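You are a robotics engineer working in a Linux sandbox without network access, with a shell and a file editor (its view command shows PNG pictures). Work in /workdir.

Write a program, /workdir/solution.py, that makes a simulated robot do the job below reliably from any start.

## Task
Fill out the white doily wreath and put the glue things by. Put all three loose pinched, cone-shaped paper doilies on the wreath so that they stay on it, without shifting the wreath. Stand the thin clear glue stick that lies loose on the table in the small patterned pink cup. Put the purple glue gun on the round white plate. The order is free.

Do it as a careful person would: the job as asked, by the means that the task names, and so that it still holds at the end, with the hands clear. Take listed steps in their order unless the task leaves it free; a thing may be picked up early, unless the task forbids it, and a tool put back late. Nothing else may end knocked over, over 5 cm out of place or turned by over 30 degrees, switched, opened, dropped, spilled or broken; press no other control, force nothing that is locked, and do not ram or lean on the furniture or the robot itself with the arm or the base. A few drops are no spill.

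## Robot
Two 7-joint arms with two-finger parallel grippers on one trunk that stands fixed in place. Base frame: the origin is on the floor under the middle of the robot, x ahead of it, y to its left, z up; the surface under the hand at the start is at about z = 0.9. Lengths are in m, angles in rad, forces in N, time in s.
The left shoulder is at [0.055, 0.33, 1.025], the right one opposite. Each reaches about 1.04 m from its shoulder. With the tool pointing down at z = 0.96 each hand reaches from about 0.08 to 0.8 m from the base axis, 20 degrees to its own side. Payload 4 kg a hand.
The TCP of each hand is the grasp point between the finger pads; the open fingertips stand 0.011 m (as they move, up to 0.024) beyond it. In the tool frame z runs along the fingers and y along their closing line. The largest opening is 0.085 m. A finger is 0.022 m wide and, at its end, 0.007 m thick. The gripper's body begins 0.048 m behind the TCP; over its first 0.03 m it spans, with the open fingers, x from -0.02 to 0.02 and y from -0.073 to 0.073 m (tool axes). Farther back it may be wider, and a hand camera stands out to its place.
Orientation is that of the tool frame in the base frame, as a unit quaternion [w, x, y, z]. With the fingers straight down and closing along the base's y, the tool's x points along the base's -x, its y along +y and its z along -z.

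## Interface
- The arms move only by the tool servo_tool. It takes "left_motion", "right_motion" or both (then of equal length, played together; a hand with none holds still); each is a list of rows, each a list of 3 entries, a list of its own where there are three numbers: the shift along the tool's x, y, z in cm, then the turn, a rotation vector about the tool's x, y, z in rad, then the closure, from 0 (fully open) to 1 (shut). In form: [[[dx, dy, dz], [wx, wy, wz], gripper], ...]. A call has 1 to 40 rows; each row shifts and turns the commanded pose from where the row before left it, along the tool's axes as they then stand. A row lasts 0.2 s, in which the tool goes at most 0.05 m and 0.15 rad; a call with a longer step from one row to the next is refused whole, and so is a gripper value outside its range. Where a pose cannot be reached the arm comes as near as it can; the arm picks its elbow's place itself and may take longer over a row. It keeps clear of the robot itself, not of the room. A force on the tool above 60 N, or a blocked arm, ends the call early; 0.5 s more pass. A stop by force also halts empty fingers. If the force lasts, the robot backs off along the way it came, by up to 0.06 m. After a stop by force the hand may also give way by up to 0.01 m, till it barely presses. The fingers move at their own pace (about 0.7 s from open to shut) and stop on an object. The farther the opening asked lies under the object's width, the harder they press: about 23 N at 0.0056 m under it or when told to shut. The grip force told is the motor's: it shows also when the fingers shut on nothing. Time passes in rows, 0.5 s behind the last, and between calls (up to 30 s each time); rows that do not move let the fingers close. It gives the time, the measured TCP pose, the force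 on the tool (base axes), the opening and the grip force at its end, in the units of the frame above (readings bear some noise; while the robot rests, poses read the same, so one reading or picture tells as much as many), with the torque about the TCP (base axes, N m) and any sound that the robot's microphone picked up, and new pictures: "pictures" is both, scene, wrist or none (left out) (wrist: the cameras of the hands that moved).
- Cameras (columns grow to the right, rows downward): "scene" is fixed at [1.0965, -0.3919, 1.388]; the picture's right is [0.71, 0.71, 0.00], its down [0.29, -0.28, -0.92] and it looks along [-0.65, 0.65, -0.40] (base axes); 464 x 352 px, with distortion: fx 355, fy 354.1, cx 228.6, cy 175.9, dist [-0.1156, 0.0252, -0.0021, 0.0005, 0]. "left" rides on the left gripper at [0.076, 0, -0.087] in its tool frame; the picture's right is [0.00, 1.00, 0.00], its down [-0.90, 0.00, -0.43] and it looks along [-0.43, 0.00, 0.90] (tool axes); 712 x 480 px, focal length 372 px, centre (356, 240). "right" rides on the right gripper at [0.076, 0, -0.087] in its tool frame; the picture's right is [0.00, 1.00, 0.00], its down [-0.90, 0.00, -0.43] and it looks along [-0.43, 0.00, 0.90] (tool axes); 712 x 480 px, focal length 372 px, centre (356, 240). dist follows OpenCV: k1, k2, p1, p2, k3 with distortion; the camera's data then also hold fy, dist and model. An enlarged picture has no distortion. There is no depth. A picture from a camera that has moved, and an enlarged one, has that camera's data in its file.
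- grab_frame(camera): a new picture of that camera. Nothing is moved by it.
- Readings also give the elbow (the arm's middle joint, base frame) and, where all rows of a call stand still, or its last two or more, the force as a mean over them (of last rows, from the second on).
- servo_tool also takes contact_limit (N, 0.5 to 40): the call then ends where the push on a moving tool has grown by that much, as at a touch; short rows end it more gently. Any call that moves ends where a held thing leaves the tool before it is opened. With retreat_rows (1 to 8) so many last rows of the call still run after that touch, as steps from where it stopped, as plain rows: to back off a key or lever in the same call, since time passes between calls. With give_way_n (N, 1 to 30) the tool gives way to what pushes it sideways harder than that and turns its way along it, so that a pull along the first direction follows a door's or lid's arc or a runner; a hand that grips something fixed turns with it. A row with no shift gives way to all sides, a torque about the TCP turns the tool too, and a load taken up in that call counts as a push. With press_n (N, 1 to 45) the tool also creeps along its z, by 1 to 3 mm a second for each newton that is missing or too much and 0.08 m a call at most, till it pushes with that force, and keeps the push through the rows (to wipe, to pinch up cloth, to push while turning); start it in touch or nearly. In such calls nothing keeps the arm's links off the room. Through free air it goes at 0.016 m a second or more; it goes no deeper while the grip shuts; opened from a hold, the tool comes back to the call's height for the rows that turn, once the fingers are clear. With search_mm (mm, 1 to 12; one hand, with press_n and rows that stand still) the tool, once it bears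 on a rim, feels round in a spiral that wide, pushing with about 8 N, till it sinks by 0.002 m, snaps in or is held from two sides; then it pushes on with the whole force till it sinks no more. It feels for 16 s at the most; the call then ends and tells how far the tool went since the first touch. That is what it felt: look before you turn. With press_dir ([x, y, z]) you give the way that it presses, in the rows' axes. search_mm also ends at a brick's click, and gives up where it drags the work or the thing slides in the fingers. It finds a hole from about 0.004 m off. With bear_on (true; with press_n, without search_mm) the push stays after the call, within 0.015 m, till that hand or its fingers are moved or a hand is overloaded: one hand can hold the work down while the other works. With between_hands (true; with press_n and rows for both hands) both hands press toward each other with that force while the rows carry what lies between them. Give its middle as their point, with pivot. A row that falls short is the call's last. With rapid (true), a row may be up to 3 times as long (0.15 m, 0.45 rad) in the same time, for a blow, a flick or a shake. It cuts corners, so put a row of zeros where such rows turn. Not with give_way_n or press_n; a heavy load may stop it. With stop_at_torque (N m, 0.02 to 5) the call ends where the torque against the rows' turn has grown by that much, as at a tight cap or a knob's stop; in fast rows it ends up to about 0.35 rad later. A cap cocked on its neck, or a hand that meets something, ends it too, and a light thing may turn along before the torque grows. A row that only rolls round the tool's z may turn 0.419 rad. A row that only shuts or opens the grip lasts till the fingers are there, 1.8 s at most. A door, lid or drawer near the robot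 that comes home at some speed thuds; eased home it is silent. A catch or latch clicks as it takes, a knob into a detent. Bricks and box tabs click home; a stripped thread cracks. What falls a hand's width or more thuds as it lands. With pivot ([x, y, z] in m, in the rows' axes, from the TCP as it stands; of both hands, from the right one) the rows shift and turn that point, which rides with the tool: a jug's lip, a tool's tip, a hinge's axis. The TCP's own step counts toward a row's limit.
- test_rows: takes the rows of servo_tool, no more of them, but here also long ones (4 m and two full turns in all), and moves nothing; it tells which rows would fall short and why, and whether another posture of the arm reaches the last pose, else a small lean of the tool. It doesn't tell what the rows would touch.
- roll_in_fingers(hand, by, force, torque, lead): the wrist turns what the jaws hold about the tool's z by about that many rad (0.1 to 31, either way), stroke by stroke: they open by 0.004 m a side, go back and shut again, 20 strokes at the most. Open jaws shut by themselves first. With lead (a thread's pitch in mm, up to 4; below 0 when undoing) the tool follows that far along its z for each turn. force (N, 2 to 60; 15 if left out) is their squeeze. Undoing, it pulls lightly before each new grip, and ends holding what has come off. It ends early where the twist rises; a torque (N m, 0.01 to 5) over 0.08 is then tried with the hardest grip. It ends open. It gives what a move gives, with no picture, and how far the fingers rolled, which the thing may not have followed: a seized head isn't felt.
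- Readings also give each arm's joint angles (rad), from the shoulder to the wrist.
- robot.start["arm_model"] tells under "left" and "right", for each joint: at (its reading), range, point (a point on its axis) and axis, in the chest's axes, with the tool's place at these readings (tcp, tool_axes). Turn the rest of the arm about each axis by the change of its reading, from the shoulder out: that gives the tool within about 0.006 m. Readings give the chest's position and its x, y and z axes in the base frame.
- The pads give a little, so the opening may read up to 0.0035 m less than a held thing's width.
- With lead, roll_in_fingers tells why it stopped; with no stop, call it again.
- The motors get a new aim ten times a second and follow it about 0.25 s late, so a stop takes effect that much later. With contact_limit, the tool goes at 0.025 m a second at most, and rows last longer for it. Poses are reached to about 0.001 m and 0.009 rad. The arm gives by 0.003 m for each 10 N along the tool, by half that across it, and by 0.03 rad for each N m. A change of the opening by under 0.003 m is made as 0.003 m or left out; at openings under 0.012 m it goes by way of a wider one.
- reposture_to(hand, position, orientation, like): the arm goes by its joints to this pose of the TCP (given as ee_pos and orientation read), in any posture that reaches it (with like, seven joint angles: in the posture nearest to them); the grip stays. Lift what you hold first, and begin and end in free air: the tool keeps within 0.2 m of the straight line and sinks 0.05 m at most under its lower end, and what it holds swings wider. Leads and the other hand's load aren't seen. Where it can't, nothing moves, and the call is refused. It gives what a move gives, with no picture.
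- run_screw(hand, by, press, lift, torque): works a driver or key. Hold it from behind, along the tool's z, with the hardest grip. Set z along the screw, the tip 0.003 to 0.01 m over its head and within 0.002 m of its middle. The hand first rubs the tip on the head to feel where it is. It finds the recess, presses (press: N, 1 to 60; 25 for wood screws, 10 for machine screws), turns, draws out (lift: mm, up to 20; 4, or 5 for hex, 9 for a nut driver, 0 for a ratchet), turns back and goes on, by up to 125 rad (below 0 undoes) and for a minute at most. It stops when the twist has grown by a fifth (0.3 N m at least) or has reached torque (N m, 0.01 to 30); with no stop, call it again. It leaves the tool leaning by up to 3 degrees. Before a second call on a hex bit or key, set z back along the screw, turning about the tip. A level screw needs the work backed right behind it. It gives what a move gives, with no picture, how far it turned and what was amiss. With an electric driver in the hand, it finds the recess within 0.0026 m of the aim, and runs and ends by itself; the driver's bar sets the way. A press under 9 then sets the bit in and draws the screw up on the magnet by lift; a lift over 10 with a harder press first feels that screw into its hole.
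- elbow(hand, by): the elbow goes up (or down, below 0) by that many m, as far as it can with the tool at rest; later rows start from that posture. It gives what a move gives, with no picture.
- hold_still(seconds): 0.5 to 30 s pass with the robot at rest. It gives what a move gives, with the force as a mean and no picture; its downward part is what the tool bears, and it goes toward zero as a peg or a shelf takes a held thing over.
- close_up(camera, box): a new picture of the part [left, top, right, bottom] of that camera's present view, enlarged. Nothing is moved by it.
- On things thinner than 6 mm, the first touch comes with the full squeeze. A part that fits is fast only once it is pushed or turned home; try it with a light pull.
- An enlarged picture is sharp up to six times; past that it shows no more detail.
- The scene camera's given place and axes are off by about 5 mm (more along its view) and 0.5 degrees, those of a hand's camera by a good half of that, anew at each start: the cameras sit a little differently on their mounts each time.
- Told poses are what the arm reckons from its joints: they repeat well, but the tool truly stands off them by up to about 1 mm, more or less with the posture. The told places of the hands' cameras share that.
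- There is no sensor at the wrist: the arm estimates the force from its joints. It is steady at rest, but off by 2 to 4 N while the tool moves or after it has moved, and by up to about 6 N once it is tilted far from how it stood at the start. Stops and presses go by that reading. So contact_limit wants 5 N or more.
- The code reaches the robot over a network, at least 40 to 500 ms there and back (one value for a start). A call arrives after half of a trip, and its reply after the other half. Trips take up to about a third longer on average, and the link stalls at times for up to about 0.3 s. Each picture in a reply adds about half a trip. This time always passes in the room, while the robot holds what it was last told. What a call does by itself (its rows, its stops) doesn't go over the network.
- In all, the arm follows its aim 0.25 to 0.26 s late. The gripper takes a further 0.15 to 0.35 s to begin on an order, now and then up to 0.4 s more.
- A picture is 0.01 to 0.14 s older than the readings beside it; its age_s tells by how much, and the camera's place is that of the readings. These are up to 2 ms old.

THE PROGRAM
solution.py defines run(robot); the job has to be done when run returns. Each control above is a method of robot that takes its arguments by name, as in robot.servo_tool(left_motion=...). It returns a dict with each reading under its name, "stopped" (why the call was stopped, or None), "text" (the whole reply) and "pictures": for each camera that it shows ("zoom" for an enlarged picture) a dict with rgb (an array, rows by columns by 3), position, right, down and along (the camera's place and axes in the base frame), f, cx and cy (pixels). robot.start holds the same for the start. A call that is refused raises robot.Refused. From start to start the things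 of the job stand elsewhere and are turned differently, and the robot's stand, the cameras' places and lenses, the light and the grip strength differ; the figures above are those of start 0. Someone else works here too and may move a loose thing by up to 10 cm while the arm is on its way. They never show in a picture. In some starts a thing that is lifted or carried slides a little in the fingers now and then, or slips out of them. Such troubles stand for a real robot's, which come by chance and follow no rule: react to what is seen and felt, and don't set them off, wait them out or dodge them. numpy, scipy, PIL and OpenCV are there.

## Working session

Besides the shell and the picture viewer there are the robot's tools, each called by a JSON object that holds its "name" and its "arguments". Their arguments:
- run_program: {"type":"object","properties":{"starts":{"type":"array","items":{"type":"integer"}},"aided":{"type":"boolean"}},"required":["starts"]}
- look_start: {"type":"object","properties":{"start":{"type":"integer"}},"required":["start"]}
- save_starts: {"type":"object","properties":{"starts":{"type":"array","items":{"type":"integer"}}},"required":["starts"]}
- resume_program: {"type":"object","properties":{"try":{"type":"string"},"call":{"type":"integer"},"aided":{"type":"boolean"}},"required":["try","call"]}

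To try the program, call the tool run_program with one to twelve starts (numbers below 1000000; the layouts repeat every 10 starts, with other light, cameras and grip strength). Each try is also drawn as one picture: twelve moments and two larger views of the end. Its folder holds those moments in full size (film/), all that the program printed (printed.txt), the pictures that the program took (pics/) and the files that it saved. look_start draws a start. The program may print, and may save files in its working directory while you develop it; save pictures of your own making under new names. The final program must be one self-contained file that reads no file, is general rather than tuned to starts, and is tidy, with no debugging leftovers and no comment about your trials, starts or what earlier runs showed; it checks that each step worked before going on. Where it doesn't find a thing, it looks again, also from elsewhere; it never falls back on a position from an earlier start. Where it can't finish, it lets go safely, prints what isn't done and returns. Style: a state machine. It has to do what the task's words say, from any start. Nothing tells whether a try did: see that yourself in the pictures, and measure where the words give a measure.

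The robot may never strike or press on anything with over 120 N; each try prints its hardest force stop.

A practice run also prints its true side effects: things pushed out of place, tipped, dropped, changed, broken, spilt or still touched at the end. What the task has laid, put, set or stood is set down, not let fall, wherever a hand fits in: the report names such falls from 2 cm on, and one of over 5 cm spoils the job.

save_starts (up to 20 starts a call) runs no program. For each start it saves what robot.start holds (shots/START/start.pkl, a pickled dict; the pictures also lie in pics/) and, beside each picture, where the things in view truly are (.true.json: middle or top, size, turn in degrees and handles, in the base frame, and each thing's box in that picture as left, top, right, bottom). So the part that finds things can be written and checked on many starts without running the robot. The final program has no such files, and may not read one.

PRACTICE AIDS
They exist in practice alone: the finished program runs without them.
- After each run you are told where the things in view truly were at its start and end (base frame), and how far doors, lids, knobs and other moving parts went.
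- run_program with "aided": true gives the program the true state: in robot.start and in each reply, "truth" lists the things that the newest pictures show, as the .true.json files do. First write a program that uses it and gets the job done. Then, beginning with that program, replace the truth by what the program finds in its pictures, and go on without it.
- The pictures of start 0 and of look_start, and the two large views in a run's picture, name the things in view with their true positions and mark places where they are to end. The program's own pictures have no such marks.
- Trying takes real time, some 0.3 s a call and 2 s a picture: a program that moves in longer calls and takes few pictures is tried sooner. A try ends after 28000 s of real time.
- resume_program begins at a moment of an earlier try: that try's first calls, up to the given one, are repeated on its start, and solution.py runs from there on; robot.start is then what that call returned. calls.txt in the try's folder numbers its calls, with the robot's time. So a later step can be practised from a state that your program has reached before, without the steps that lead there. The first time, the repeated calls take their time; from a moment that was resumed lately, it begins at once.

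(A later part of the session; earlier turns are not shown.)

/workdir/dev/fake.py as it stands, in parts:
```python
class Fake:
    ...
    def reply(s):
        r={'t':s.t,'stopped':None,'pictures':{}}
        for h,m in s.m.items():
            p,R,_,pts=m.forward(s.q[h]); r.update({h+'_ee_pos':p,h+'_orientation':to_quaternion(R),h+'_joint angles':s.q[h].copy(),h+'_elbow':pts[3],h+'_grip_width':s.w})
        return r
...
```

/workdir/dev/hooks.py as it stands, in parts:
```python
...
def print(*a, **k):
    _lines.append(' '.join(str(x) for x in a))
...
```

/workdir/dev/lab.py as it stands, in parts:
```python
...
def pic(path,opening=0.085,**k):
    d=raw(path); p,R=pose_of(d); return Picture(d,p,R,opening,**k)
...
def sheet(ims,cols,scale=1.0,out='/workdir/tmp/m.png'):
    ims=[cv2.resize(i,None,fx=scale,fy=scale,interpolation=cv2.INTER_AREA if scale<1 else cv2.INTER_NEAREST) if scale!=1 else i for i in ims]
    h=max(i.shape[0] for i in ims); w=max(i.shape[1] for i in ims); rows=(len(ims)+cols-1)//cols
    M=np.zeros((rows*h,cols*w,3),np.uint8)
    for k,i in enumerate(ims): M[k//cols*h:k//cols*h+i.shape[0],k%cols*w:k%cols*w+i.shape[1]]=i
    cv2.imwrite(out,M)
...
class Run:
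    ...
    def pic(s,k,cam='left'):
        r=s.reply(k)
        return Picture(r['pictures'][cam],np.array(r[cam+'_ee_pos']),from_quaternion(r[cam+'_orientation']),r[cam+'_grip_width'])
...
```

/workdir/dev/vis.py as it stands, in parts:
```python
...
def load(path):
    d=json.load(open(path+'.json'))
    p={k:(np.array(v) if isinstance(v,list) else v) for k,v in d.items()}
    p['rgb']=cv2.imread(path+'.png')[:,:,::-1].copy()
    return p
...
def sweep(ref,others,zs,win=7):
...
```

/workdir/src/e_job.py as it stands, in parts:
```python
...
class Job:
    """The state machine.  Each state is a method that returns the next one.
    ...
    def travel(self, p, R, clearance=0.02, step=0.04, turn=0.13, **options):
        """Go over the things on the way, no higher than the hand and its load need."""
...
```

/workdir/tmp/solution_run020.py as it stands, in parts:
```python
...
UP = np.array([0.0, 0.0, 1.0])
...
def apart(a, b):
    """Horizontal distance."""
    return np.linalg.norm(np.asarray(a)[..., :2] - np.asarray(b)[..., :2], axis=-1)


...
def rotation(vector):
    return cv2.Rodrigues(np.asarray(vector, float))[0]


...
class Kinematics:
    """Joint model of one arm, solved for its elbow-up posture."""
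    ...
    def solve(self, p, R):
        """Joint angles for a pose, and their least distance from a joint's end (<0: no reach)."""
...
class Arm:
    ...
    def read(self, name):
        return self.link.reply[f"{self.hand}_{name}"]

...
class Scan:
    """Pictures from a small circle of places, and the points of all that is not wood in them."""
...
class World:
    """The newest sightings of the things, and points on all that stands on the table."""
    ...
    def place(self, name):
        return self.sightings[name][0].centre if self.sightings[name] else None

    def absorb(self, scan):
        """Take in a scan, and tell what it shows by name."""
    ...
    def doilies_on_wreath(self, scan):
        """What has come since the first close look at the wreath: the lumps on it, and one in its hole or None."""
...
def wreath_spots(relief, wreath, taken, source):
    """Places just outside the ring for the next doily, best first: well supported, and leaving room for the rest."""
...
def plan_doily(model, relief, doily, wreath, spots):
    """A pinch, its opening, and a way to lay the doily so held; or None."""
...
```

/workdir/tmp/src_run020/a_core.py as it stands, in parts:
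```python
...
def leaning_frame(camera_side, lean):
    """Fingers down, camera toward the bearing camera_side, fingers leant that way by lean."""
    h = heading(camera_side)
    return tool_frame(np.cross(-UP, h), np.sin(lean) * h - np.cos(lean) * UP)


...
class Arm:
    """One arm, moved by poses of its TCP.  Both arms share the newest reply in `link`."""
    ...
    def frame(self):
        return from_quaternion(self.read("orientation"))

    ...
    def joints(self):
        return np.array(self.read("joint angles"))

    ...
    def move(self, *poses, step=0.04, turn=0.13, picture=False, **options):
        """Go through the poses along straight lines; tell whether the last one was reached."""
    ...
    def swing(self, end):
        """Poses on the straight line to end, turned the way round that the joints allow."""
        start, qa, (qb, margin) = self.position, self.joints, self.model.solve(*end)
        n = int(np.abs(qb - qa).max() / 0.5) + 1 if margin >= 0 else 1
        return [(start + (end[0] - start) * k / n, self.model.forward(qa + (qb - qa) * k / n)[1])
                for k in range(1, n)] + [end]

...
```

```bash
cd /workdir && cat > tmp/b4.py <<'EOF'
exec(open('/workdir/dev/lab.py').read())
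model=Kinematics(Run('018_start38').calls[0][2],'left')
R='021_start78'; mount=np.array([0.0028,0.0002,0.0051])
if not os.path.exists('/workdir/tmp/b4.pkl'):
    S={}
    for g in ((7,9,10),(11,13,14),(15,17,18),(19,21,22),(42,43,45),(46,48,49),(72,73,74),(76,77,78),(80,81,82,83,85,86)):
        S[g[0]]=Scan([pic(f'/workdir/runs/{R}/pics/{n:03d}_left',mount=mount) for n in g])
    pickle.dump(S,open('/workdir/tmp/b4.pkl','wb'))
S=pickle.load(open('/workdir/tmp/b4.pkl','rb'))
w=World()
for k,s in S.items():
    f=w.absorb(s)
    if k==76: laid,sunk=w.doilies_on_wreath(s)
d=min(f['doily'],key=lambda d:apart(d.centre,[0.633,0.048]))
relief=w.relief(without=d.points); wreath=w.place('wreath')
(g,F),o,(p1,R1,above)=plan_doily(model,relief,d,wreath,wreath_spots(relief,wreath,laid,d.centre))
print(g,F[:,2],F[:,0],o,'lay',p1,R1[:,2],R1[:,0],above)
class FakeArm(Arm):
    def __init__(s): s.model=model; s.closure=1; s.hand='left'
    position=g+0.06*UP; frame=F; joints=model.solve(g+0.06*UP,F)[0]; width=0.004; stopped=None
    def play(s,rows,*a,**k): s.rows=rows
job=Job.__new__(Job); job.arm=FakeArm(); job.world=w
job.held=SimpleNamespace(width=0.004,points=d.points,body=(d.points-g)@F,home=(g,F))
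try: job.travel(above,R1,clearance=0.06,step=0.022,turn=0.1,picture=True)
except Setback as e: print(e)
p,Rr=g+0.06*UP,F
for k,(s,t,c) in enumerate(job.arm.rows):
    p=p+Rr@np.array(s)/100; Rr=Rr@rotation(t); q,m=model.solve(p,Rr)
    print(k+1,np.round(p,3),np.round(Rr[:,2],2),np.round(Rr[:,0],2),'step %.1f turn %.3f'%(np.linalg.norm(s),np.linalg.norm(t)),np.round(q,2),round(m,2))
EOF
python3 tmp/b4.py
```

```text
[0.6448 0.0416 0.9689] [ 0.2241  0.1294 -0.9659] [0.8365 0.483  0.2588] 0.042 lay [0.6785 0.4796 1.0563] [ 0.2241  0.1294 -0.9659] [0.8365 0.483  0.2588] [0.6686 0.486  1.0963]
the hand fell short of its pose
1 [0.645 0.042 1.03 ] [ 0.22  0.13 -0.97] [0.84 0.48 0.26] step 0.1 turn 0.000 [ 0.57  0.78  0.    0.77  0.23  1.47 -1.1 ] 0.57
2 [0.645 0.05  1.048] [ 0.22  0.13 -0.97] [0.84 0.48 0.26] step 2.0 turn 0.001 [ 0.55  0.77  0.    0.73  0.23  1.51 -1.08] 0.53
3 [0.646 0.059 1.066] [ 0.22  0.13 -0.97] [0.84 0.48 0.26] step 2.0 turn 0.001 [ 0.54  0.76  0.    0.69  0.23  1.56 -1.05] 0.48
4 [0.646 0.067 1.084] [ 0.22  0.13 -0.97] [0.84 0.48 0.26] step 2.0 turn 0.001 [ 0.53  0.76  0.    0.64  0.22  1.61 -1.03] 0.43
5 [0.647 0.076 1.102] [ 0.22  0.13 -0.97] [0.84 0.48 0.26] step 2.0 turn 0.001 [ 0.51  0.76  0.    0.59  0.22  1.66 -1.  ] 0.38
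6 [0.648 0.093 1.107] [ 0.22  0.13 -0.97] [0.84 0.48 0.25] step 1.8 turn 0.002 [ 0.49  0.73  0.    0.62  0.22  1.65 -0.98] 0.39
7 [0.648 0.11  1.112] [ 0.22  0.13 -0.97] [0.84 0.48 0.25] step 1.8 turn 0.002 [ 0.46  0.71  0.    0.64  0.21  1.64 -0.95] 0.4
8 [0.649 0.127 1.116] [ 0.22  0.13 -0.97] [0.84 0.48 0.25] step 1.8 turn 0.002 [ 0.43  0.69  0.    0.66  0.21  1.64 -0.93] 0.41
9 [0.65  0.144 1.121] [ 0.22  0.12 -0.97] [0.84 0.48 0.25] step 1.8 turn 0.002 [ 0.4   0.67  0.    0.68  0.2   1.63 -0.9 ] 0.41
10 [0.651 0.161 1.124] [ 0.22  0.12 -0.97] [0.84 0.48 0.25] step 1.7 turn 0.002 [ 0.37  0.66  0.    0.71  0.2   1.62 -0.87] 0.42
11 [0.652 0.178 1.125] [ 0.21  0.12 -0.97] [0.84 0.48 0.25] step 1.7 turn 0.002 [ 0.34  0.64  0.    0.73  0.19  1.61 -0.85] 0.43
12 [0.653 0.195 1.126] [ 0.21  0.12 -0.97] [0.84 0.48 0.25] step 1.7 turn 0.002 [ 0.31  0.63  0.    0.75  0.18  1.6  -0.82] 0.45
13 [0.654 0.212 1.127] [ 0.21  0.12 -0.97] [0.84 0.48 0.24] step 1.7 turn 0.002 [ 0.28  0.61  0.    0.77  0.18  1.59 -0.79] 0.46
14 [0.655 0.23  1.128] [ 0.21  0.12 -0.97] [0.84 0.48 0.24] step 1.7 turn 0.002 [ 0.25  0.6   0.    0.79  0.17  1.58 -0.76] 0.47
15 [0.656 0.247 1.129] [ 0.21  0.12 -0.97] [0.84 0.49 0.24] step 1.7 turn 0.002 [ 0.22  0.59  0.    0.8   0.16  1.57 -0.73] 0.47
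16 [0.657 0.264 1.13 ] [ 0.21  0.12 -0.97] [0.84 0.49 0.24] step 1.7 turn 0.002 [ 0.19  0.59  0.    0.81  0.16  1.56 -0.7 ] 0.48
17 [0.658 0.281 1.131] [ 0.21  0.12 -0.97] [0.84 0.49 0.24] step 1.7 turn 0.002 [ 0.16  0.58  0.    0.82  0.15  1.56 -0.67] 0.49
18 [0.659 0.298 1.132] [ 0.21  0.12 -0.97] [0.84 0.48 0.24] step 1.7 turn 0.002 [ 0.13  0.57  0.    0.83  0.15  1.55 -0.64] 0.5
19 [0.659 0.315 1.133] [ 0.21  0.12 -0.97] [0.84 0.48 0.24] step 1.7 turn 0.002 [ 0.1   0.57  0.    0.83  0.14  1.54 -0.61] 0.5
20 [0.66  0.332 1.134] [ 0.21  0.12 -0.97] [0.84 0.48 0.25] step 1.7 turn 0.002 [ 0.06  0.57  0.    0.83  0.14  1.54 -0.58] 0.51
21 [0.661 0.349 1.135] [ 0.21  0.12 -0.97] [0.84 0.48 0.25] step 1.7 turn 0.002 [ 0.03  0.57  0.    0.83  0.13  1.53 -0.55] 0.51
22 [0.662 0.366 1.136] [ 0.22  0.12 -0.97] [0.84 0.48 0.25] step 1.7 turn 0.002 [ 0.    0.57  0.    0.83  0.12  1.53 -0.52] 0.51
23 [0.663 0.383 1.137] [ 0.22  0.12 -0.97] [0.84 0.48 0.25] step 1.7 turn 0.002 [-0.03  0.57  0.    0.82  0.12  1.53 -0.49] 0.51
24 [0.664 0.4   1.138] [ 0.22  0.13 -0.97] [0.84 0.48 0.25] step 1.7 turn 0.002 [-0.06  0.58  0.    0.8   0.11  1.53 -0.45] 0.51
25 [0.665 0.418 1.139] [ 0.22  0.13 -0.97] [0.84 0.48 0.25] step 1.7 turn 0.002 [-0.09  0.58  0.    0.79  0.11  1.54 -0.42] 0.51
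26 [0.666 0.435 1.14 ] [ 0.22  0.13 -0.97] [0.84 0.48 0.25] step 1.7 turn 0.002 [-0.12  0.59  0.    0.77  0.1   1.54 -0.39] 0.5
27 [0.667 0.452 1.14 ] [ 0.22  0.13 -0.97] [0.84 0.48 0.26] step 1.7 turn 0.002 [-0.15  0.6   0.    0.76  0.09  1.54 -0.36] 0.5
28 [0.668 0.469 1.138] [ 0.22  0.13 -0.97] [0.84 0.48 0.26] step 1.7 turn 0.002 [-0.18  0.61  0.    0.75  0.09  1.54 -0.33] 0.5
29 [0.669 0.486 1.136] [ 0.22  0.13 -0.97] [0.84 0.48 0.26] step 1.7 turn 0.002 [-0.21  0.62  0.    0.73  0.08  1.54 -0.3 ] 0.5
30 [0.669 0.486 1.116] [ 0.22  0.13 -0.97] [0.84 0.48 0.26] step 2.0 turn 0.000 [-0.21  0.61  0.    0.82  0.08  1.46 -0.31] 0.58
31 [0.669 0.486 1.096] [ 0.22  0.13 -0.97] [0.84 0.48 0.26] step 2.0 turn 0.000 [-0.21  0.6   0.    0.9   0.08  1.4  -0.31] 0.65
32 [0.669 0.486 1.096] [ 0.22  0.13 -0.97] [0.84 0.48 0.26] step 0.0 turn 0.000 [-0.21  0.6   0.    0.9   0.08  1.4  -0.31] 0.65
```

```bash
cd /workdir && cat > solution.py <<'EOF'
def run(robot):
    print(robot.start["text"].replace("right_", "#").split("#")[0])
    print(robot.start["stopped"])
EOF
```

```text
(no output)
```

{"name": "resume_program", "arguments": {"try": "021_start78", "call": 71}}

```text
start 78: the program ran to its end; ended at 199 s after 0 calls; force stops 0; side effects: cone is still touched; picture: runs/025_start78/film.png
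truly, at the start (base frame, m): pinched doily middle [0.633, 0.048, 0.919], its own corners [[0.605, 0.024, 0.962], [0.608, 0.092, 0.921], [0.619, 0.102, 0.906], [0.598, 0.022, 0.954]], 33% lying open; doily wreath middle [0.643, 0.341, 0.958], turned 0.0 degrees; pinched doily middle [0.6, -0.055, 0.922], its own corners [[0.566, -0.006, 0.932], [0.584, -0.1, 0.942], [0.584, -0.108, 0.929], [0.57, -0.009, 0.942]], 24% lying open; pinched doily middle [0.758, 0.048, 0.917], its own corners [[0.787, 0.021, 0.951], [0.717, 0.015, 0.906], [0.706, 0.026, 0.913], [0.799, 0.02, 0.942]], 32% lying open; glue stick middle [0.244, 0.126, 0.903], turned 100.0 degrees; candle cup top [0.258, 0.009, 0.904], turned 60.0 degrees; hot glue gun middle [0.278, 0.328, 0.92], turned -40.0 degrees; side plate middle [0.43, 0.06, 0.91], turned 0.0 degrees; glue stick in the gun middle [0.275, 0.33, 0.969], slid to 0.0 (shut 0.0, open 0.036); small cup middle [0.258, 0.009, 0.935], turned 60.0 degrees; bare foam ring middle [0.35, -0.24, 0.913], turned 0.0 degrees
truly, at the end (base frame, m): pinched doily middle [0.626, 0.418, 1.093], its own corners [[0.613, 0.39, 1.143], [0.583, 0.445, 1.087], [0.591, 0.455, 1.063], [0.601, 0.387, 1.13]], 29% lying open; doily wreath middle [0.643, 0.341, 0.958], turned 0.0 degrees; pinched doily middle [0.6, -0.055, 0.922], its own corners [[0.566, -0.006, 0.932], [0.584, -0.1, 0.942], [0.584, -0.108, 0.929], [0.57, -0.009, 0.942]], 24% lying open; pinched doily middle [0.758, 0.048, 0.917], its own corners [[0.787, 0.021, 0.951], [0.717, 0.015, 0.906], [0.706, 0.026, 0.913], [0.799, 0.02, 0.942]], 32% lying open; glue stick middle [0.258, 0.001, 0.955], turned -69.0 degrees; candle cup top [0.258, 0.009, 0.904], turned 60.0 degrees; hot glue gun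 middle [0.278, 0.328, 0.92], turned -40.0 degrees; side plate middle [0.43, 0.06, 0.91], turned 0.0 degrees; spare ribbon middle [0.405, -0.43, 0.9], its own corners [[0.584, -0.454, 0.9], [0.585, -0.416, 0.9], [0.226, -0.406, 0.9], [0.225, -0.444, 0.9]], 100% lying open; glue drip tile middle [0.385, -0.53, 0.903], turned 0.0 degrees; coral ribbon spool middle [0.255, -0.535, 0.913], turned 30.0 degrees; bare foam ring middle [0.35, -0.24, 0.913], turned 0.0 degrees; wooden craft stick middle [0.54, -0.5, 0.901], turned -2.0 degrees; wooden craft stick middle [0.54, -0.527, 0.901], turned 0.0 degrees; jar of pearl beads middle [0.46, -0.65, 0.935], turned 0.0 degrees; wooden craft stick middle [0.54, -0.554, 0.901], turned 2.0 degrees
truly, parts that move: glue stick in the gun slides from 0 (shut) to 36 (open) mm: 0 at the start, 0 to 0 on the way, 0 at the end
t: 198.9
left_ee_pos: [0.6444, 0.4183, 1.1312]
left_orientation: [0.098, 0.908, 0.398, 0.086]
left_contact_force: [-0.4, 1.7, 1.2]
left_moment: [-0.16, -0.19, -0.02]
left_grip_width: 0.0017
left_gripper_force: 26.9
left_joint angles: [0.021, 0.557, 0.56, 0.911, -0.485, 1.562, -0.422]
left_elbow: [0.2861, 0.3321, 1.3801]

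stopped in row 8 (left hand): the arm was blocked; the commanded pose is now the measured one
```

```bash
cd /workdir && cat src/a_core.py > solution.py && cat >> solution.py <<'EOF'


def run(robot):
    link = SimpleNamespace(robot=robot, reply=robot.start)
    arm = Arm(link, "left")
    arm.closure = 1.0
    p, R = arm.pose
    R1 = rotation(np.radians(20) * UP) @ R
    show = lambda: print(np.round(arm.position, 3), np.round(arm.frame[:, 2], 2), arm.joints, arm.read("contact_force"), arm.read("moment"), arm.stopped)
    show()
    arm.move((np.array([0.645, 0.1, 1.11]), R), (np.array([0.648, 0.35, 1.14]), R1), step=0.018); show()
    for y in (0.39, 0.42, 0.45, 0.48):
        arm.move((np.array([0.65, y, 1.14]), R1), step=0.018); show()
    for z in (1.12, 1.10):
        arm.move((np.array([0.65, 0.48, z]), R1), step=0.02); show()
EOF
```

```text
(no output)
```

{"name": "resume_program", "arguments": {"try": "021_start78", "call": 69}}

```text
start 78: the program ran to its end; ended at 201 s after 7 calls; force stops 0; side effects: cone is still touched; picture: runs/026_start78/film.png
truly, at the start (base frame, m): pinched doily middle [0.633, 0.048, 0.919], its own corners [[0.605, 0.024, 0.962], [0.608, 0.092, 0.921], [0.619, 0.102, 0.906], [0.598, 0.022, 0.954]], 33% lying open; doily wreath middle [0.643, 0.341, 0.958], turned 0.0 degrees; pinched doily middle [0.6, -0.055, 0.922], its own corners [[0.566, -0.006, 0.932], [0.584, -0.1, 0.942], [0.584, -0.108, 0.929], [0.57, -0.009, 0.942]], 24% lying open; pinched doily middle [0.758, 0.048, 0.917], its own corners [[0.787, 0.021, 0.951], [0.717, 0.015, 0.906], [0.706, 0.026, 0.913], [0.799, 0.02, 0.942]], 32% lying open; glue stick middle [0.244, 0.126, 0.903], turned 100.0 degrees; candle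 cup top [0.258, 0.009, 0.904], turned 60.0 degrees; hot glue gun middle [0.278, 0.328, 0.92], turned -40.0 degrees; side plate middle [0.43, 0.06, 0.91], turned 0.0 degrees; glue stick in the gun middle [0.275, 0.33, 0.969], slid to 0.0 (shut 0.0, open 0.036); small cup middle [0.258, 0.009, 0.935], turned 60.0 degrees; bare foam ring middle [0.35, -0.24, 0.913], turned 0.0 degrees
truly, at the end (base frame, m): pinched doily middle [0.637, 0.482, 1.047], its own corners [[0.618, 0.453, 1.095], [0.599, 0.516, 1.042], [0.609, 0.526, 1.019], [0.607, 0.452, 1.082]], 30% lying open; doily wreath middle [0.643, 0.341, 0.958], turned 0.0 degrees; pinched doily middle [0.6, -0.055, 0.922], its own corners [[0.566, -0.006, 0.932], [0.584, -0.1, 0.942], [0.584, -0.108, 0.929], [0.57, -0.009, 0.942]], 24% lying open; pinched doily middle [0.758, 0.048, 0.917], its own corners [[0.787, 0.021, 0.951], [0.717, 0.015, 0.906], [0.706, 0.026, 0.913], [0.799, 0.02, 0.942]], 32% lying open; glue stick middle [0.258, 0.001, 0.955], turned -69.0 degrees; candle cup top [0.258, 0.009, 0.904], turned 60.0 degrees; hot glue gun middle [0.278, 0.328, 0.92], turned -40.0 degrees; side plate middle [0.43, 0.06, 0.91], turned 0.0 degrees; spare ribbon middle [0.405, -0.43, 0.9], its own corners [[0.584, -0.454, 0.9], [0.585, -0.416, 0.9], [0.226, -0.406, 0.9], [0.225, -0.444, 0.9]], 100% lying open; glue drip tile middle [0.385, -0.53, 0.903], turned 0.0 degrees; coral ribbon spool middle [0.255, -0.535, 0.913], turned 30.0 degrees; bare foam ring middle [0.35, -0.24, 0.913], turned 0.0 degrees; wooden craft stick middle [0.54, -0.5, 0.901], turned -2.0 degrees; wooden craft stick middle [0.54, -0.527, 0.901], turned 0.0 degrees; jar of pearl beads middle [0.46, -0.65, 0.935], turned 0.0 degrees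; wooden craft stick middle [0.54, -0.554, 0.901], turned 2.0 degrees
truly, parts that move: glue stick in the gun slides from 0 (shut) to 36 (open) mm: 0 at the start, 0 to 0 on the way, 0 at the end
[0.644 0.04  1.03 ] [ 0.13 -0.22 -0.97] [ 0.565  0.724  0.433  0.92  -0.475  1.375 -0.721] [-1.3, -0.4, 0.6] [0.15, -0.27, 0.1] None
[0.647 0.351 1.14 ] [ 0.2  -0.16 -0.97] [ 0.094  0.572  0.536  0.848 -0.504  1.635 -0.592] [-0.6, -1.2, -0.4] [0.21, -0.15, 0.01] None
[0.65  0.389 1.14 ] [ 0.2  -0.17 -0.97] [ 0.007  0.602  0.525  0.796 -0.524  1.67  -0.536] [-0.7, -0.6, 0.4] [0.05, -0.2, 0.07] None
[0.65 0.42 1.14] [ 0.2  -0.16 -0.97] [-0.065  0.625  0.518  0.75  -0.538  1.7   -0.492] [0.4, -0.8, 1.4] [0.26, 0.01, 0.06] None
[0.65  0.453 1.139] [ 0.19 -0.17 -0.97] [-0.129  0.661  0.543  0.695 -0.579  1.742 -0.436] [-1.6, 1.4, 2.6] [0.2, -0.01, 0.15] None
[0.651 0.477 1.14 ] [ 0.2  -0.16 -0.97] [-0.188  0.691  0.534  0.628 -0.593  1.775 -0.421] [-0.1, 0.2, 0.1] [-0.09, -0.15, 0.05] None
[0.65 0.48 1.12] [ 0.19 -0.17 -0.97] [-0.176  0.679  0.532  0.723 -0.583  1.709 -0.384] [-0.2, 0.7, 0.8] [-0.18, -0.08, -0.02] None
[0.651 0.48  1.1  ] [ 0.19 -0.17 -0.97] [-0.161  0.672  0.531  0.805 -0.572  1.642 -0.358] [-0.5, 0.6, 1.1] [-0.12, -0.2, 0.02] None
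```

```bash
cd /workdir && cp tmp/solution_run020.py solution.py && cat runs/025*/printed.txt runs/026*/printed.txt
```

```text
t: 198.9
left_ee_pos: [0.6444, 0.4183, 1.1312]
left_orientation: [0.098, 0.908, 0.398, 0.086]
left_contact_force: [-0.4, 1.7, 1.2]
left_moment: [-0.16, -0.19, -0.02]
left_grip_width: 0.0017
left_gripper_force: 26.9
left_joint angles: [0.021, 0.557, 0.56, 0.911, -0.485, 1.562, -0.422]
left_elbow: [0.2861, 0.3321, 1.3801]

stopped in row 8 (left hand): the arm was blocked; the commanded pose is now the measured one
[0.644 0.04  1.03 ] [ 0.13 -0.22 -0.97] [ 0.565  0.724  0.433  0.92  -0.475  1.375 -0.721] [-1.3, -0.4, 0.6] [0.15, -0.27, 0.1] None
[0.647 0.351 1.14 ] [ 0.2  -0.16 -0.97] [ 0.094  0.572  0.536  0.848 -0.504  1.635 -0.592] [-0.6, -1.2, -0.4] [0.21, -0.15, 0.01] None
[0.65  0.389 1.14 ] [ 0.2  -0.17 -0.97] [ 0.007  0.602  0.525  0.796 -0.524  1.67  -0.536] [-0.7, -0.6, 0.4] [0.05, -0.2, 0.07] None
[0.65 0.42 1.14] [ 0.2  -0.16 -0.97] [-0.065  0.625  0.518  0.75  -0.538  1.7   -0.492] [0.4, -0.8, 1.4] [0.26, 0.01, 0.06] None
[0.65  0.453 1.139] [ 0.19 -0.17 -0.97] [-0.129  0.661  0.543  0.695 -0.579  1.742 -0.436] [-1.6, 1.4, 2.6] [0.2, -0.01, 0.15] None
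[0.651 0.477 1.14 ] [ 0.2  -0.16 -0.97] [-0.188  0.691  0.534  0.628 -0.593  1.775 -0.421] [-0.1, 0.2, 0.1] [-0.09, -0.15, 0.05] None
[0.65 0.48 1.12] [ 0.19 -0.17 -0.97] [-0.176  0.679  0.532  0.723 -0.583  1.709 -0.384] [-0.2, 0.7, 0.8] [-0.18, -0.08, -0.02] None
[0.651 0.48  1.1  ] [ 0.19 -0.17 -0.97] [-0.161  0.672  0.531  0.805 -0.572  1.642 -0.358] [-0.5, 0.6, 1.1] [-0.12, -0.2, 0.02] None
```

```bash
cd /workdir && cat > tmp/b2.py <<EOF
exec(open('/workdir/dev/lab.py').read())
D='/workdir/runs/021_start76/'
ims=[]
for f in ('06_218s','07_276s','09_435s'):
    i=cv2.imread(D+'film/'+f+'.png'); print(i.shape); h,w=i.shape[:2]
    ims.append(cv2.resize(i[int(h*0.25):int(h*0.7),int(w*0.5):int(w*0.95)],(600,450),interpolation=cv2.INTER_CUBIC))
for n in (92,100,153):
    ims.append(cv2.resize(cv2.imread(D+f'pics/{n:03d}_left.png'),(600,405)))
sheet(ims,3,0.8)
EOF
rm -f tmp/m.png; python3 tmp/b2.py
```

```text
(400, 640, 3)
(400, 640, 3)
(400, 640, 3)
```

View /workdir/tmp/m.png

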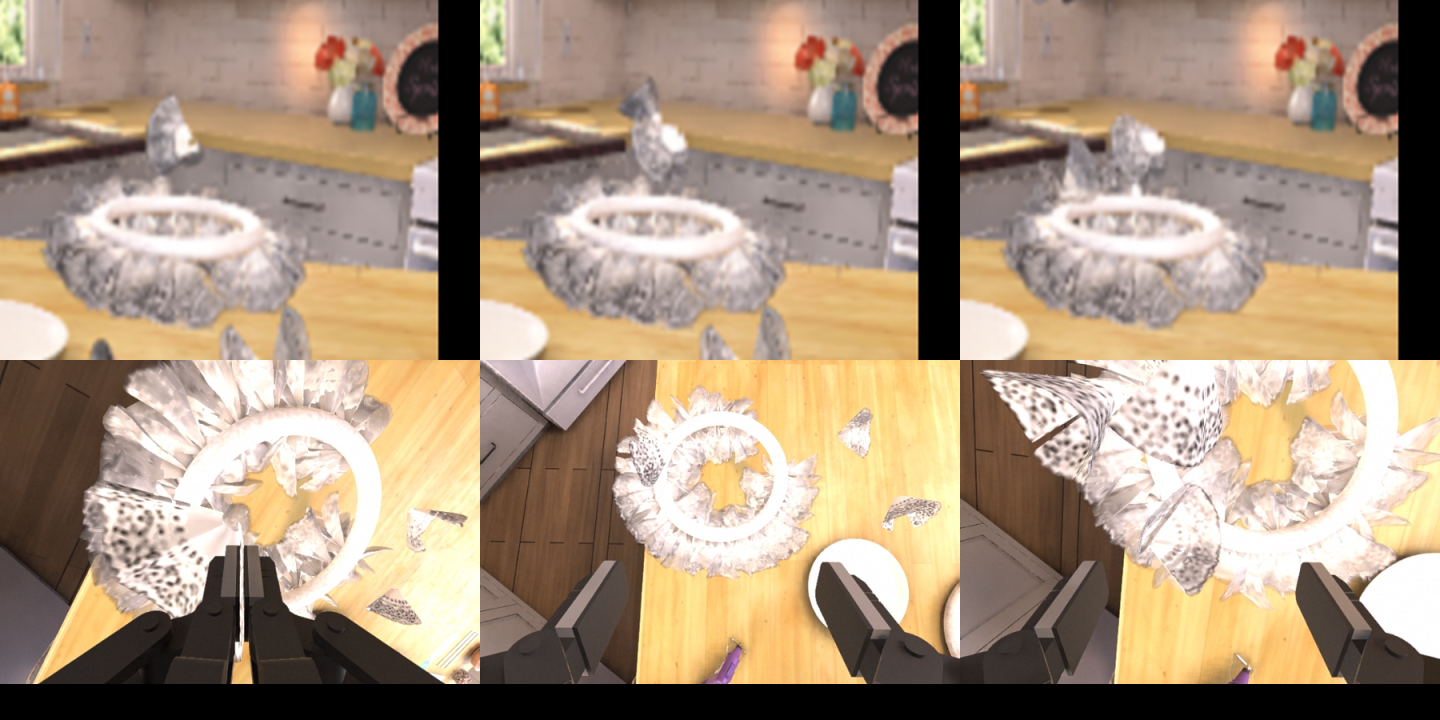

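```bash
cd /workdir && cat src/a_core.py > solution.py && cat >> solution.py <<'EOF'


def run(robot):
    link = SimpleNamespace(robot=robot, reply=robot.start)
    arm = Arm(link, "left")
    arm.closure = 1.0
    R = leaning_frame(np.radians(90), np.radians(5))
    show = lambda t: print(t, np.round(arm.position, 3), np.round(arm.frame[:, 2], 2), arm.read("contact_force"), arm.read("moment"), arm.stopped)
    arm.move(*arm.swing((np.array([0.59, 0.27, 1.15]), R)))
    ends = [0.27, 0.52]
    for x in (0.59, 0.605, 0.62, 0.635, 0.65, 0.665):
        arm.move((np.array([x, ends[0], 1.15]), R), (np.array([x, ends[0], 1.045]), R), step=0.03); show("from")
        arm.move((np.array([x, ends[1], 1.045]), R), step=0.007, contact_limit=7); show("to")
        if arm.stopped:
            arm.move((np.array([x, ends[0], 1.045]), R), step=0.02)
        else:
            ends.reverse()
EOF
```

```text
(no output)
```

{"name": "resume_program", "arguments": {"try": "021_start78", "call": 65}}

```text
start 78: the program ran to its end; ended at 258 s after 13 calls; force stops 0; side effects: none; picture: runs/027_start78/film.png
truly, at the start (base frame, m): pinched doily middle [0.633, 0.048, 0.919], its own corners [[0.605, 0.024, 0.962], [0.608, 0.092, 0.921], [0.619, 0.102, 0.906], [0.598, 0.022, 0.954]], 33% lying open; doily wreath middle [0.643, 0.341, 0.958], turned 0.0 degrees; pinched doily middle [0.6, -0.055, 0.922], its own corners [[0.566, -0.006, 0.932], [0.584, -0.1, 0.942], [0.584, -0.108, 0.929], [0.57, -0.009, 0.942]], 24% lying open; pinched doily middle [0.758, 0.048, 0.917], its own corners [[0.787, 0.021, 0.951], [0.717, 0.015, 0.906], [0.706, 0.026, 0.913], [0.799, 0.02, 0.942]], 32% lying open; glue stick middle [0.244, 0.126, 0.903], turned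 100.0 degrees; candle cup top [0.258, 0.009, 0.904], turned 60.0 degrees; hot glue gun middle [0.278, 0.328, 0.92], turned -40.0 degrees; side plate middle [0.43, 0.06, 0.91], turned 0.0 degrees; glue stick in the gun middle [0.275, 0.33, 0.969], slid to 0.0 (shut 0.0, open 0.036); small cup middle [0.258, 0.009, 0.935], turned 60.0 degrees; bare foam ring middle [0.35, -0.24, 0.913], turned 0.0 degrees
truly, at the end (base frame, m): pinched doily middle [0.633, 0.048, 0.919], its own corners [[0.605, 0.024, 0.962], [0.608, 0.092, 0.921], [0.619, 0.102, 0.906], [0.598, 0.022, 0.954]], 33% lying open; doily wreath middle [0.643, 0.341, 0.958], turned 0.0 degrees; pinched doily middle [0.6, -0.055, 0.922], its own corners [[0.566, -0.006, 0.932], [0.584, -0.1, 0.942], [0.584, -0.108, 0.929], [0.57, -0.009, 0.942]], 24% lying open; pinched doily middle [0.758, 0.048, 0.917], its own corners [[0.787, 0.021, 0.951], [0.717, 0.015, 0.906], [0.706, 0.026, 0.913], [0.799, 0.02, 0.942]], 32% lying open; glue stick middle [0.258, 0.001, 0.955], turned -69.0 degrees; candle cup top [0.258, 0.009, 0.904], turned 60.0 degrees; hot glue gun middle [0.278, 0.328, 0.92], turned -40.0 degrees; side plate middle [0.43, 0.06, 0.91], turned 0.0 degrees; spare ribbon middle [0.405, -0.43, 0.9], its own corners [[0.584, -0.454, 0.9], [0.585, -0.416, 0.9], [0.226, -0.406, 0.9], [0.225, -0.444, 0.9]], 100% lying open; glue drip tile middle [0.385, -0.53, 0.903], turned 0.0 degrees; coral ribbon spool middle [0.255, -0.535, 0.913], turned 30.0 degrees; bare foam ring middle [0.35, -0.24, 0.913], turned 0.0 degrees; wooden craft stick middle [0.54, -0.5, 0.901], turned -2.0 degrees; wooden craft stick middle [0.54, -0.527, 0.901], turned 0.0 degrees; jar of pearl beads middle [0.46, -0.65, 0.935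], turned 0.0 degrees; wooden craft stick middle [0.54, -0.554, 0.901], turned 2.0 degrees
truly, parts that move: glue stick in the gun slides from 0 (shut) to 36 (open) mm: 0 at the start, 0 to 0 on the way, 0 at the end
from [0.589 0.27  1.044] [-0.01  0.08 -1.  ] [-1.5, -0.3, -0.4] [0.25, -0.21, -0.07] None
to [0.589 0.52  1.047] [ 0.    0.09 -1.  ] [-1.4, -0.3, -0.1] [0.01, -0.18, 0.0] None
from [0.605 0.52  1.044] [ 0.   0.1 -1. ] [-0.2, -1.0, 1.0] [0.29, -0.05, 0.0] None
to [0.605 0.27  1.046] [ 0.01  0.09 -1.  ] [-0.7, 0.7, 0.0] [-0.12, -0.11, -0.05] None
from [0.62  0.27  1.045] [-0.01  0.08 -1.  ] [-0.3, -0.8, 1.3] [0.24, -0.09, 0.01] None
to [0.619 0.519 1.044] [ 0.    0.09 -1.  ] [0.7, -1.0, 0.6] [0.22, 0.13, 0.0] None
from [0.634 0.52  1.14 ] [ 0.    0.09 -1.  ] [-1.6, 0.1, -0.4] [0.04, -0.19, -0.01] None
to [0.634 0.271 1.042] [ 0.    0.09 -1.  ] [-1.5, -1.1, 1.6] [0.21, -0.28, -0.03] None
from [0.648 0.27  1.141] [ 0.    0.09 -1.  ] [-2.2, -0.4, -0.8] [0.06, -0.4, 0.06] None
to [0.648 0.521 1.046] [ 0.01  0.08 -1.  ] [-1.0, -0.6, 0.2] [0.15, -0.29, -0.06] None
from [0.659 0.52  1.112] [ 0.01  0.09 -1.  ] [-0.6, -1.1, 1.6] [0.31, -0.19, -0.05] None
to [0.664 0.27  1.043] [ 0.    0.09 -1.  ] [-0.4, -0.6, 1.7] [0.18, -0.03, -0.11] None
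```

```bash
cd /workdir && cp tmp/solution_run020.py solution.py
```

```text
(no output)
```

```bash
cd /workdir && cat src/a_core.py > solution.py && cat >> solution.py <<'EOF'


def run(robot):
    link = SimpleNamespace(robot=robot, reply=robot.start)
    arm = Arm(link, "left")
    arm.closure = 1.0
    p, R = arm.pose
    R1 = rotation(np.radians(20) * UP) @ R
    def state():
        ds = [t for t in link.reply["truth"] if "pinched" in str(t)]
        return ds
    arm.move((np.array([0.645, 0.1, 1.11]), R), (np.array([0.648, 0.30, 1.14]), R1), step=0.018, picture=True)
    print(state())
    import json
    out = []
    for z in (1.14, 1.11, 1.17):
        for x in (0.60, 0.625, 0.65, 0.675):
            arm.move((np.array([x, 0.33, z]), R1), step=0.018)
            for y in np.arange(0.35, 0.51, 0.025):
                arm.move((np.array([x, y, z]), R1), step=0.006, contact_limit=6, picture=True)
                out.append(dict(p=arm.position.tolist(), R=arm.frame.tolist(), F=arm.read("contact_force"), stop=arm.stopped, truth=state(), goal=[x, y, z]))
                if arm.stopped: break
            arm.move((np.array([x, 0.33, z]), R1), step=0.006, contact_limit=8)
            if arm.stopped: print("stuck on the way back", x, z, arm.position)
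    json.dump(out, open("sweep.json", "w"))
EOF
```

```text
(no output)
```

{"name": "resume_program", "arguments": {"try": "021_start78", "call": 69, "aided": true}}

```text
start 78: the program ran to its end; ended at 468 s after 104 calls; force stops 0; side effects: cone is still touched; picture: runs/028_start78/film.png
truly, at the start (base frame, m): pinched doily middle [0.633, 0.048, 0.919], its own corners [[0.605, 0.024, 0.962], [0.608, 0.092, 0.921], [0.619, 0.102, 0.906], [0.598, 0.022, 0.954]], 33% lying open; doily wreath middle [0.643, 0.341, 0.958], turned 0.0 degrees; pinched doily middle [0.6, -0.055, 0.922], its own corners [[0.566, -0.006, 0.932], [0.584, -0.1, 0.942], [0.584, -0.108, 0.929], [0.57, -0.009, 0.942]], 24% lying open; pinched doily middle [0.758, 0.048, 0.917], its own corners [[0.787, 0.021, 0.951], [0.717, 0.015, 0.906], [0.706, 0.026, 0.913], [0.799, 0.02, 0.942]], 32% lying open; glue stick middle [0.244, 0.126, 0.903], turned 100.0 degrees; candle cup top [0.258, 0.009, 0.904], turned 60.0 degrees; hot glue gun middle [0.278, 0.328, 0.92], turned -40.0 degrees; side plate middle [0.43, 0.06, 0.91], turned 0.0 degrees; glue stick in the gun middle [0.275, 0.33, 0.969], slid to 0.0 (shut 0.0, open 0.036); small cup middle [0.258, 0.009, 0.935], turned 60.0 degrees; bare foam ring middle [0.35, -0.24, 0.913], turned 0.0 degrees
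truly, at the end (base frame, m): pinched doily middle [0.661, 0.33, 1.117], its own corners [[0.647, 0.302, 1.166], [0.619, 0.359, 1.11], [0.627, 0.369, 1.087], [0.635, 0.299, 1.153]], 28% lying open; doily wreath middle [0.643, 0.341, 0.958], turned 0.0 degrees; pinched doily middle [0.6, -0.055, 0.922], its own corners [[0.566, -0.006, 0.932], [0.584, -0.1, 0.942], [0.584, -0.108, 0.929], [0.57, -0.009, 0.942]], 24% lying open; pinched doily middle [0.758, 0.048, 0.917], its own corners [[0.787, 0.021, 0.951], [0.717, 0.015, 0.906], [0.706, 0.026, 0.913], [0.799, 0.02, 0.942]], 32% lying open; glue stick middle [0.258, 0.001, 0.955], turned -69.0 degrees; candle cup top [0.258, 0.009, 0.904], turned 60.0 degrees; hot glue gun middle [0.278, 0.328, 0.92], turned -40.0 degrees; side plate middle [0.43, 0.06, 0.91], turned 0.0 degrees; spare ribbon middle [0.405, -0.43, 0.9], its own corners [[0.584, -0.454, 0.9], [0.585, -0.416, 0.9], [0.226, -0.406, 0.9], [0.225, -0.444, 0.9]], 100% lying open; glue drip tile middle [0.385, -0.53, 0.903], turned 0.0 degrees; coral ribbon spool middle [0.255, -0.535, 0.913], turned 30.0 degrees; bare foam ring middle [0.35, -0.24, 0.913], turned 0.0 degrees; wooden craft stick middle [0.54, -0.5, 0.901], turned -2.0 degrees; wooden craft stick middle [0.54, -0.527, 0.901], turned 0.0 degrees; jar of pearl beads middle [0.46, -0.65, 0.935], turned 0.0 degrees; wooden craft stick middle [0.54, -0.554, 0.901], turned 2.0 degrees
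truly, parts that move: glue stick in the gun slides from 0 (shut) to 36 (open) mm: 0 at the start, 0 to 0 on the way, 0 at the end; glue gun trigger slides from 0 (shut) to 8 (open) mm: -0 at the start, -0 to -0 on the way, -0 at the end
[{'name': 'pinched doily', 'centre': [0.632, 0.302, 1.088], 'corners': [[0.628, 0.369, 1.081], [0.584, 0.315, 1.076], [0.605, 0.271, 1.123], [0.662, 0.295, 1.083]], 'top_z': 1.152, 'own_corners': [[0.617, 0.273, 1.136], [0.592, 0.333, 1.083], [0.6, 0.343, 1.06], [0.605, 0.271, 1.123]], 'lies_open': 0.29}, {'name': 'pinched doily', 'centre': [0.6, -0.055, 0.922], 'corners': [[0.567, -0.001, 0.927], [0.555, -0.08, 0.902], [0.581, -0.11, 0.917], [0.626, -0.049, 0.909]], 'top_z': 0.972, 'own_corners': [[0.566, -0.006, 0.932], [0.584, -0.1, 0.942], [0.584, -0.108, 0.929], [0.57, -0.009, 0.942]], 'lies_open': 0.24}, {'name': 'pinched doily', 'centre': [0.758, 0.048, 0.917], 'corners': [[0.765, 0.079, 0.911], [0.706, 0.053, 0.95], [0.737, 0.004, 0.903], [0.799, 0.014, 0.931]], 'top_z': 0.981, 'own_corners': [[0.787, 0.021, 0.951], [0.717, 0.015, 0.906], [0.706, 0.026, 0.913], [0.799, 0.02, 0.942]], 'lies_open': 0.32}]
```

```bash
cd /workdir && cp tmp/solution_run020.py solution.py; ls runs/028*; head -c 1500 runs/028*/printed.txt
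```

```text
calls.txt
film
film.png
pics
printed.txt
solution.py
sweep.json
[{'name': 'pinched doily', 'centre': [0.632, 0.302, 1.088], 'corners': [[0.628, 0.369, 1.081], [0.584, 0.315, 1.076], [0.605, 0.271, 1.123], [0.662, 0.295, 1.083]], 'top_z': 1.152, 'own_corners': [[0.617, 0.273, 1.136], [0.592, 0.333, 1.083], [0.6, 0.343, 1.06], [0.605, 0.271, 1.123]], 'lies_open': 0.29}, {'name': 'pinched doily', 'centre': [0.6, -0.055, 0.922], 'corners': [[0.567, -0.001, 0.927], [0.555, -0.08, 0.902], [0.581, -0.11, 0.917], [0.626, -0.049, 0.909]], 'top_z': 0.972, 'own_corners': [[0.566, -0.006, 0.932], [0.584, -0.1, 0.942], [0.584, -0.108, 0.929], [0.57, -0.009, 0.942]], 'lies_open': 0.24}, {'name': 'pinched doily', 'centre': [0.758, 0.048, 0.917], 'corners': [[0.765, 0.079, 0.911], [0.706, 0.053, 0.95], [0.737, 0.004, 0.903], [0.799, 0.014, 0.931]], 'top_z': 0.981, 'own_corners': [[0.787, 0.021, 0.951], [0.717, 0.015, 0.906], [0.706, 0.026, 0.913], [0.799, 0.02, 0.942]], 'lies_open': 0.32}]
```

```bash
cd /workdir && python3 - <<'EOF'
import json,glob,numpy as np
np.set_printoptions(precision=3,suppress=True,linewidth=170)
o=json.load(open(glob.glob('runs/028*/sweep.json')[0]))
prev=None
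for r in o:
    p=np.array(r['p']); R=np.array(r['R'])
    t=min(r['truth'],key=lambda t:np.linalg.norm(np.array(t['centre'])-p))
    loc=np.r_[(np.array(t['centre'])-p)@R, ((np.array(t['own_corners'])-p)@R).ravel()]*1000
    d=0 if prev is None else np.abs(loc-prev).max()
    prev=loc
    if d>3 or r['stop'] or np.abs(r['F']).max()>3: print(r['goal'],p,'centre',t['centre'],'change %.0f'%d,r['F'],(r['stop'] or '')[:40])
print(len(o))
EOF
```

```text
[0.6, 0.375, 1.14] [0.6   0.367 1.141] centre [0.587, 0.369, 1.086] change 9 [-0.8, 1.3, 0.0] stopped in row 6 (left hand): the force 
[0.625, 0.35, 1.14] [0.625 0.35  1.14 ] centre [0.611, 0.349, 1.086] change 9 [-0.3, -1.7, 1.2] 
79
```

```bash
cd /workdir && cat src/a_core.py > solution.py && cat >> solution.py <<'EOF'


def run(robot):
    link = SimpleNamespace(robot=robot, reply=robot.start)
    arm = Arm(link, "left")
    arm.closure = 1.0
    p, R = arm.pose
    R1 = rotation(np.radians(20) * UP) @ R
    arm.move((np.array([0.645, 0.1, 1.11]), R), (np.array([0.648, 0.25, 1.14]), R1), step=0.018)
    rng = np.random.default_rng(1)
    blocks = 0
    for k in range(70):
        x, z = (0.65 + rng.normal() * 0.012, 1.14 + rng.normal() * 0.008) if k < 30 else (rng.uniform(0.56, 0.68), rng.uniform(1.10, 1.15))
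        a, b = (0.25, 0.49) if k % 2 == 0 else (0.49, 0.25)
        q3 = arm.joints[2]
        ok = arm.move((np.array([x, a, z]), R1), (np.array([x, b, z]), R1), step=0.017)
        if not ok or arm.stopped:
            print(k, "%.3f %.3f" % (x, z), "at", np.round(arm.position, 3), np.round(arm.frame[:, 2], 2), arm.read("contact_force"), (arm.stopped or "")[:50], arm.width)
            blocks += 1
            if blocks > 14 or arm.width < 0.0005: break
    print("passes", k + 1)
EOF
```

```text
(no output)
```

{"name": "resume_program", "arguments": {"try": "021_start78", "call": 69}}

```text
start 78: the program ran to its end; ended at 324 s after 36 calls; force stops 0; side effects: none; picture: runs/029_start78/film.png
truly, at the start (base frame, m): pinched doily middle [0.633, 0.048, 0.919], its own corners [[0.605, 0.024, 0.962], [0.608, 0.092, 0.921], [0.619, 0.102, 0.906], [0.598, 0.022, 0.954]], 33% lying open; doily wreath middle [0.643, 0.341, 0.958], turned 0.0 degrees; pinched doily middle [0.6, -0.055, 0.922], its own corners [[0.566, -0.006, 0.932], [0.584, -0.1, 0.942], [0.584, -0.108, 0.929], [0.57, -0.009, 0.942]], 24% lying open; pinched doily middle [0.758, 0.048, 0.917], its own corners [[0.787, 0.021, 0.951], [0.717, 0.015, 0.906], [0.706, 0.026, 0.913], [0.799, 0.02, 0.942]], 32% lying open; glue stick middle [0.244, 0.126, 0.903], turned 100.0 degrees; candle cup top [0.258, 0.009, 0.904], turned 60.0 degrees; hot glue gun middle [0.278, 0.328, 0.92], turned -40.0 degrees; side plate middle [0.43, 0.06, 0.91], turned 0.0 degrees; glue stick in the gun middle [0.275, 0.33, 0.969], slid to 0.0 (shut 0.0, open 0.036); small cup middle [0.258, 0.009, 0.935], turned 60.0 degrees; bare foam ring middle [0.35, -0.24, 0.913], turned 0.0 degrees
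truly, at the end (base frame, m): pinched doily middle [0.677, 0.333, 1.099], its own corners [[0.645, 0.308, 1.127], [0.638, 0.346, 1.069], [0.65, 0.364, 1.056], [0.647, 0.293, 1.112]], 25% lying open; doily wreath middle [0.643, 0.341, 0.958], turned 0.0 degrees; pinched doily middle [0.6, -0.055, 0.922], its own corners [[0.566, -0.006, 0.932], [0.584, -0.1, 0.942], [0.584, -0.108, 0.929], [0.57, -0.009, 0.942]], 24% lying open; pinched doily middle [0.758, 0.048, 0.917], its own corners [[0.787, 0.021, 0.951], [0.717, 0.015, 0.906], [0.706, 0.026, 0.913], [0.799, 0.02, 0.942]], 32% lying open; glue stick middle [0.258, 0.001, 0.955], turned -69.0 degrees; candle cup top [0.258, 0.009, 0.904], turned 60.0 degrees; hot glue gun middle [0.278, 0.328, 0.92], turned -40.0 degrees; side plate middle [0.43, 0.06, 0.91], turned 0.0 degrees; spare ribbon middle [0.405, -0.43, 0.9], its own corners [[0.584, -0.454, 0.9], [0.585, -0.416, 0.9], [0.226, -0.406, 0.9], [0.225, -0.444, 0.9]], 100% lying open; glue drip tile middle [0.385, -0.53, 0.903], turned 0.0 degrees; coral ribbon spool middle [0.255, -0.535, 0.913], turned 30.0 degrees; bare foam ring middle [0.35, -0.24, 0.913], turned 0.0 degrees; wooden craft stick middle [0.54, -0.5, 0.901], turned -2.0 degrees; wooden craft stick middle [0.54, -0.527, 0.901], turned 0.0 degrees; jar of pearl beads middle [0.46, -0.65, 0.935], turned 0.0 degrees; wooden craft stick middle [0.54, -0.554, 0.901], turned 2.0 degrees
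truly, parts that move: glue stick in the gun slides from 0 (shut) to 36 (open) mm: 0 at the start, 0 to 0 on the way, 0 at the end
25 0.654 1.133 at [0.651 0.481 1.143] [ 0.24  0.01 -0.97] [-4.6, 1.9, 1.0] stopped in row 9 (left hand): the arm was blocked; 0.0041
26 0.659 1.136 at [0.648 0.477 1.143] [ 0.23  0.12 -0.97] [-4.1, 2.3, -1.4] stopped in row 7 (left hand): the arm was blocked; 0.0064
27 0.661 1.131 at [0.65  0.48  1.142] [ 0.2   0.   -0.98] [-1.9, 1.8, 1.1] stopped in row 10 (left hand): the arm was blocked 0.0049
28 0.661 1.140 at [0.646 0.475 1.142] [ 0.2   0.11 -0.97] [-0.1, 3.4, -1.5] stopped in row 7 (left hand): the arm was blocked; 0.0064
29 0.635 1.137 at [0.646 0.475 1.143] [ 0.23  0.06 -0.97] [2.7, 2.8, -0.2] stopped in row 11 (left hand): the arm was blocked 0.0049
30 0.561 1.132 at [0.643 0.472 1.144] [ 0.31  0.18 -0.93] [-0.1, 5.2, 0.3] stopped in row 8 (left hand): the arm was blocked; 0.0043
31 0.646 1.142 at [0.634 0.453 1.145] [ 0.18  0.01 -0.98] [0.4, -2.9, 1.7] stopped in row 11 (left hand): the arm was blocked 0.0017
32 0.594 1.111 at [0.619 0.429 1.14 ] [ 0.22  0.11 -0.97] [1.0, -0.2, 1.7] stopped in row 8 (left hand): the arm was blocked; 0.0017
33 0.637 1.140 at [0.637 0.274 1.139] [ 0.2  -0.13 -0.97] [-5.3, 14.3, 0.0]  0.0012
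34 0.676 1.108 at [0.645 0.247 1.135] [ 0.19 -0.17 -0.97] [-0.4, 0.3, 2.2] stopped in row 1 (left hand): the held thing left  0.0
passes 35
```

```bash
cd /workdir && cp tmp/solution_run020.py solution.py; cat runs/029*/printed.txt | wc
```

```text
     11     243    1290
```

```bash
cd /workdir && tail -3 runs/029*/calls.txt && cat src/a_core.py > solution.py && cat >> solution.py <<'EOF'


def run(robot):
    link = SimpleNamespace(robot=robot, reply=robot.start)
    arm = Arm(link, "left")
    arm.closure = 1.0
    for k in range(8):
        r = robot.grab_frame(camera="scene")
        t = max((t for t in r["truth"] if t["name"] == "pinched doily"), key=lambda t: t["centre"][2])
        print(t["centre"], t["own_corners"], t["top_z"])
        if k in (0, 1): robot.close_up(camera="scene", box=[280, 80, 380, 160])
        robot.hold_still(seconds=0.5 if k < 4 else 10)
EOF
```

```text
103 317.7 s servo_tool
104 322.4 s servo_tool
105 323.5 s servo_tool
```

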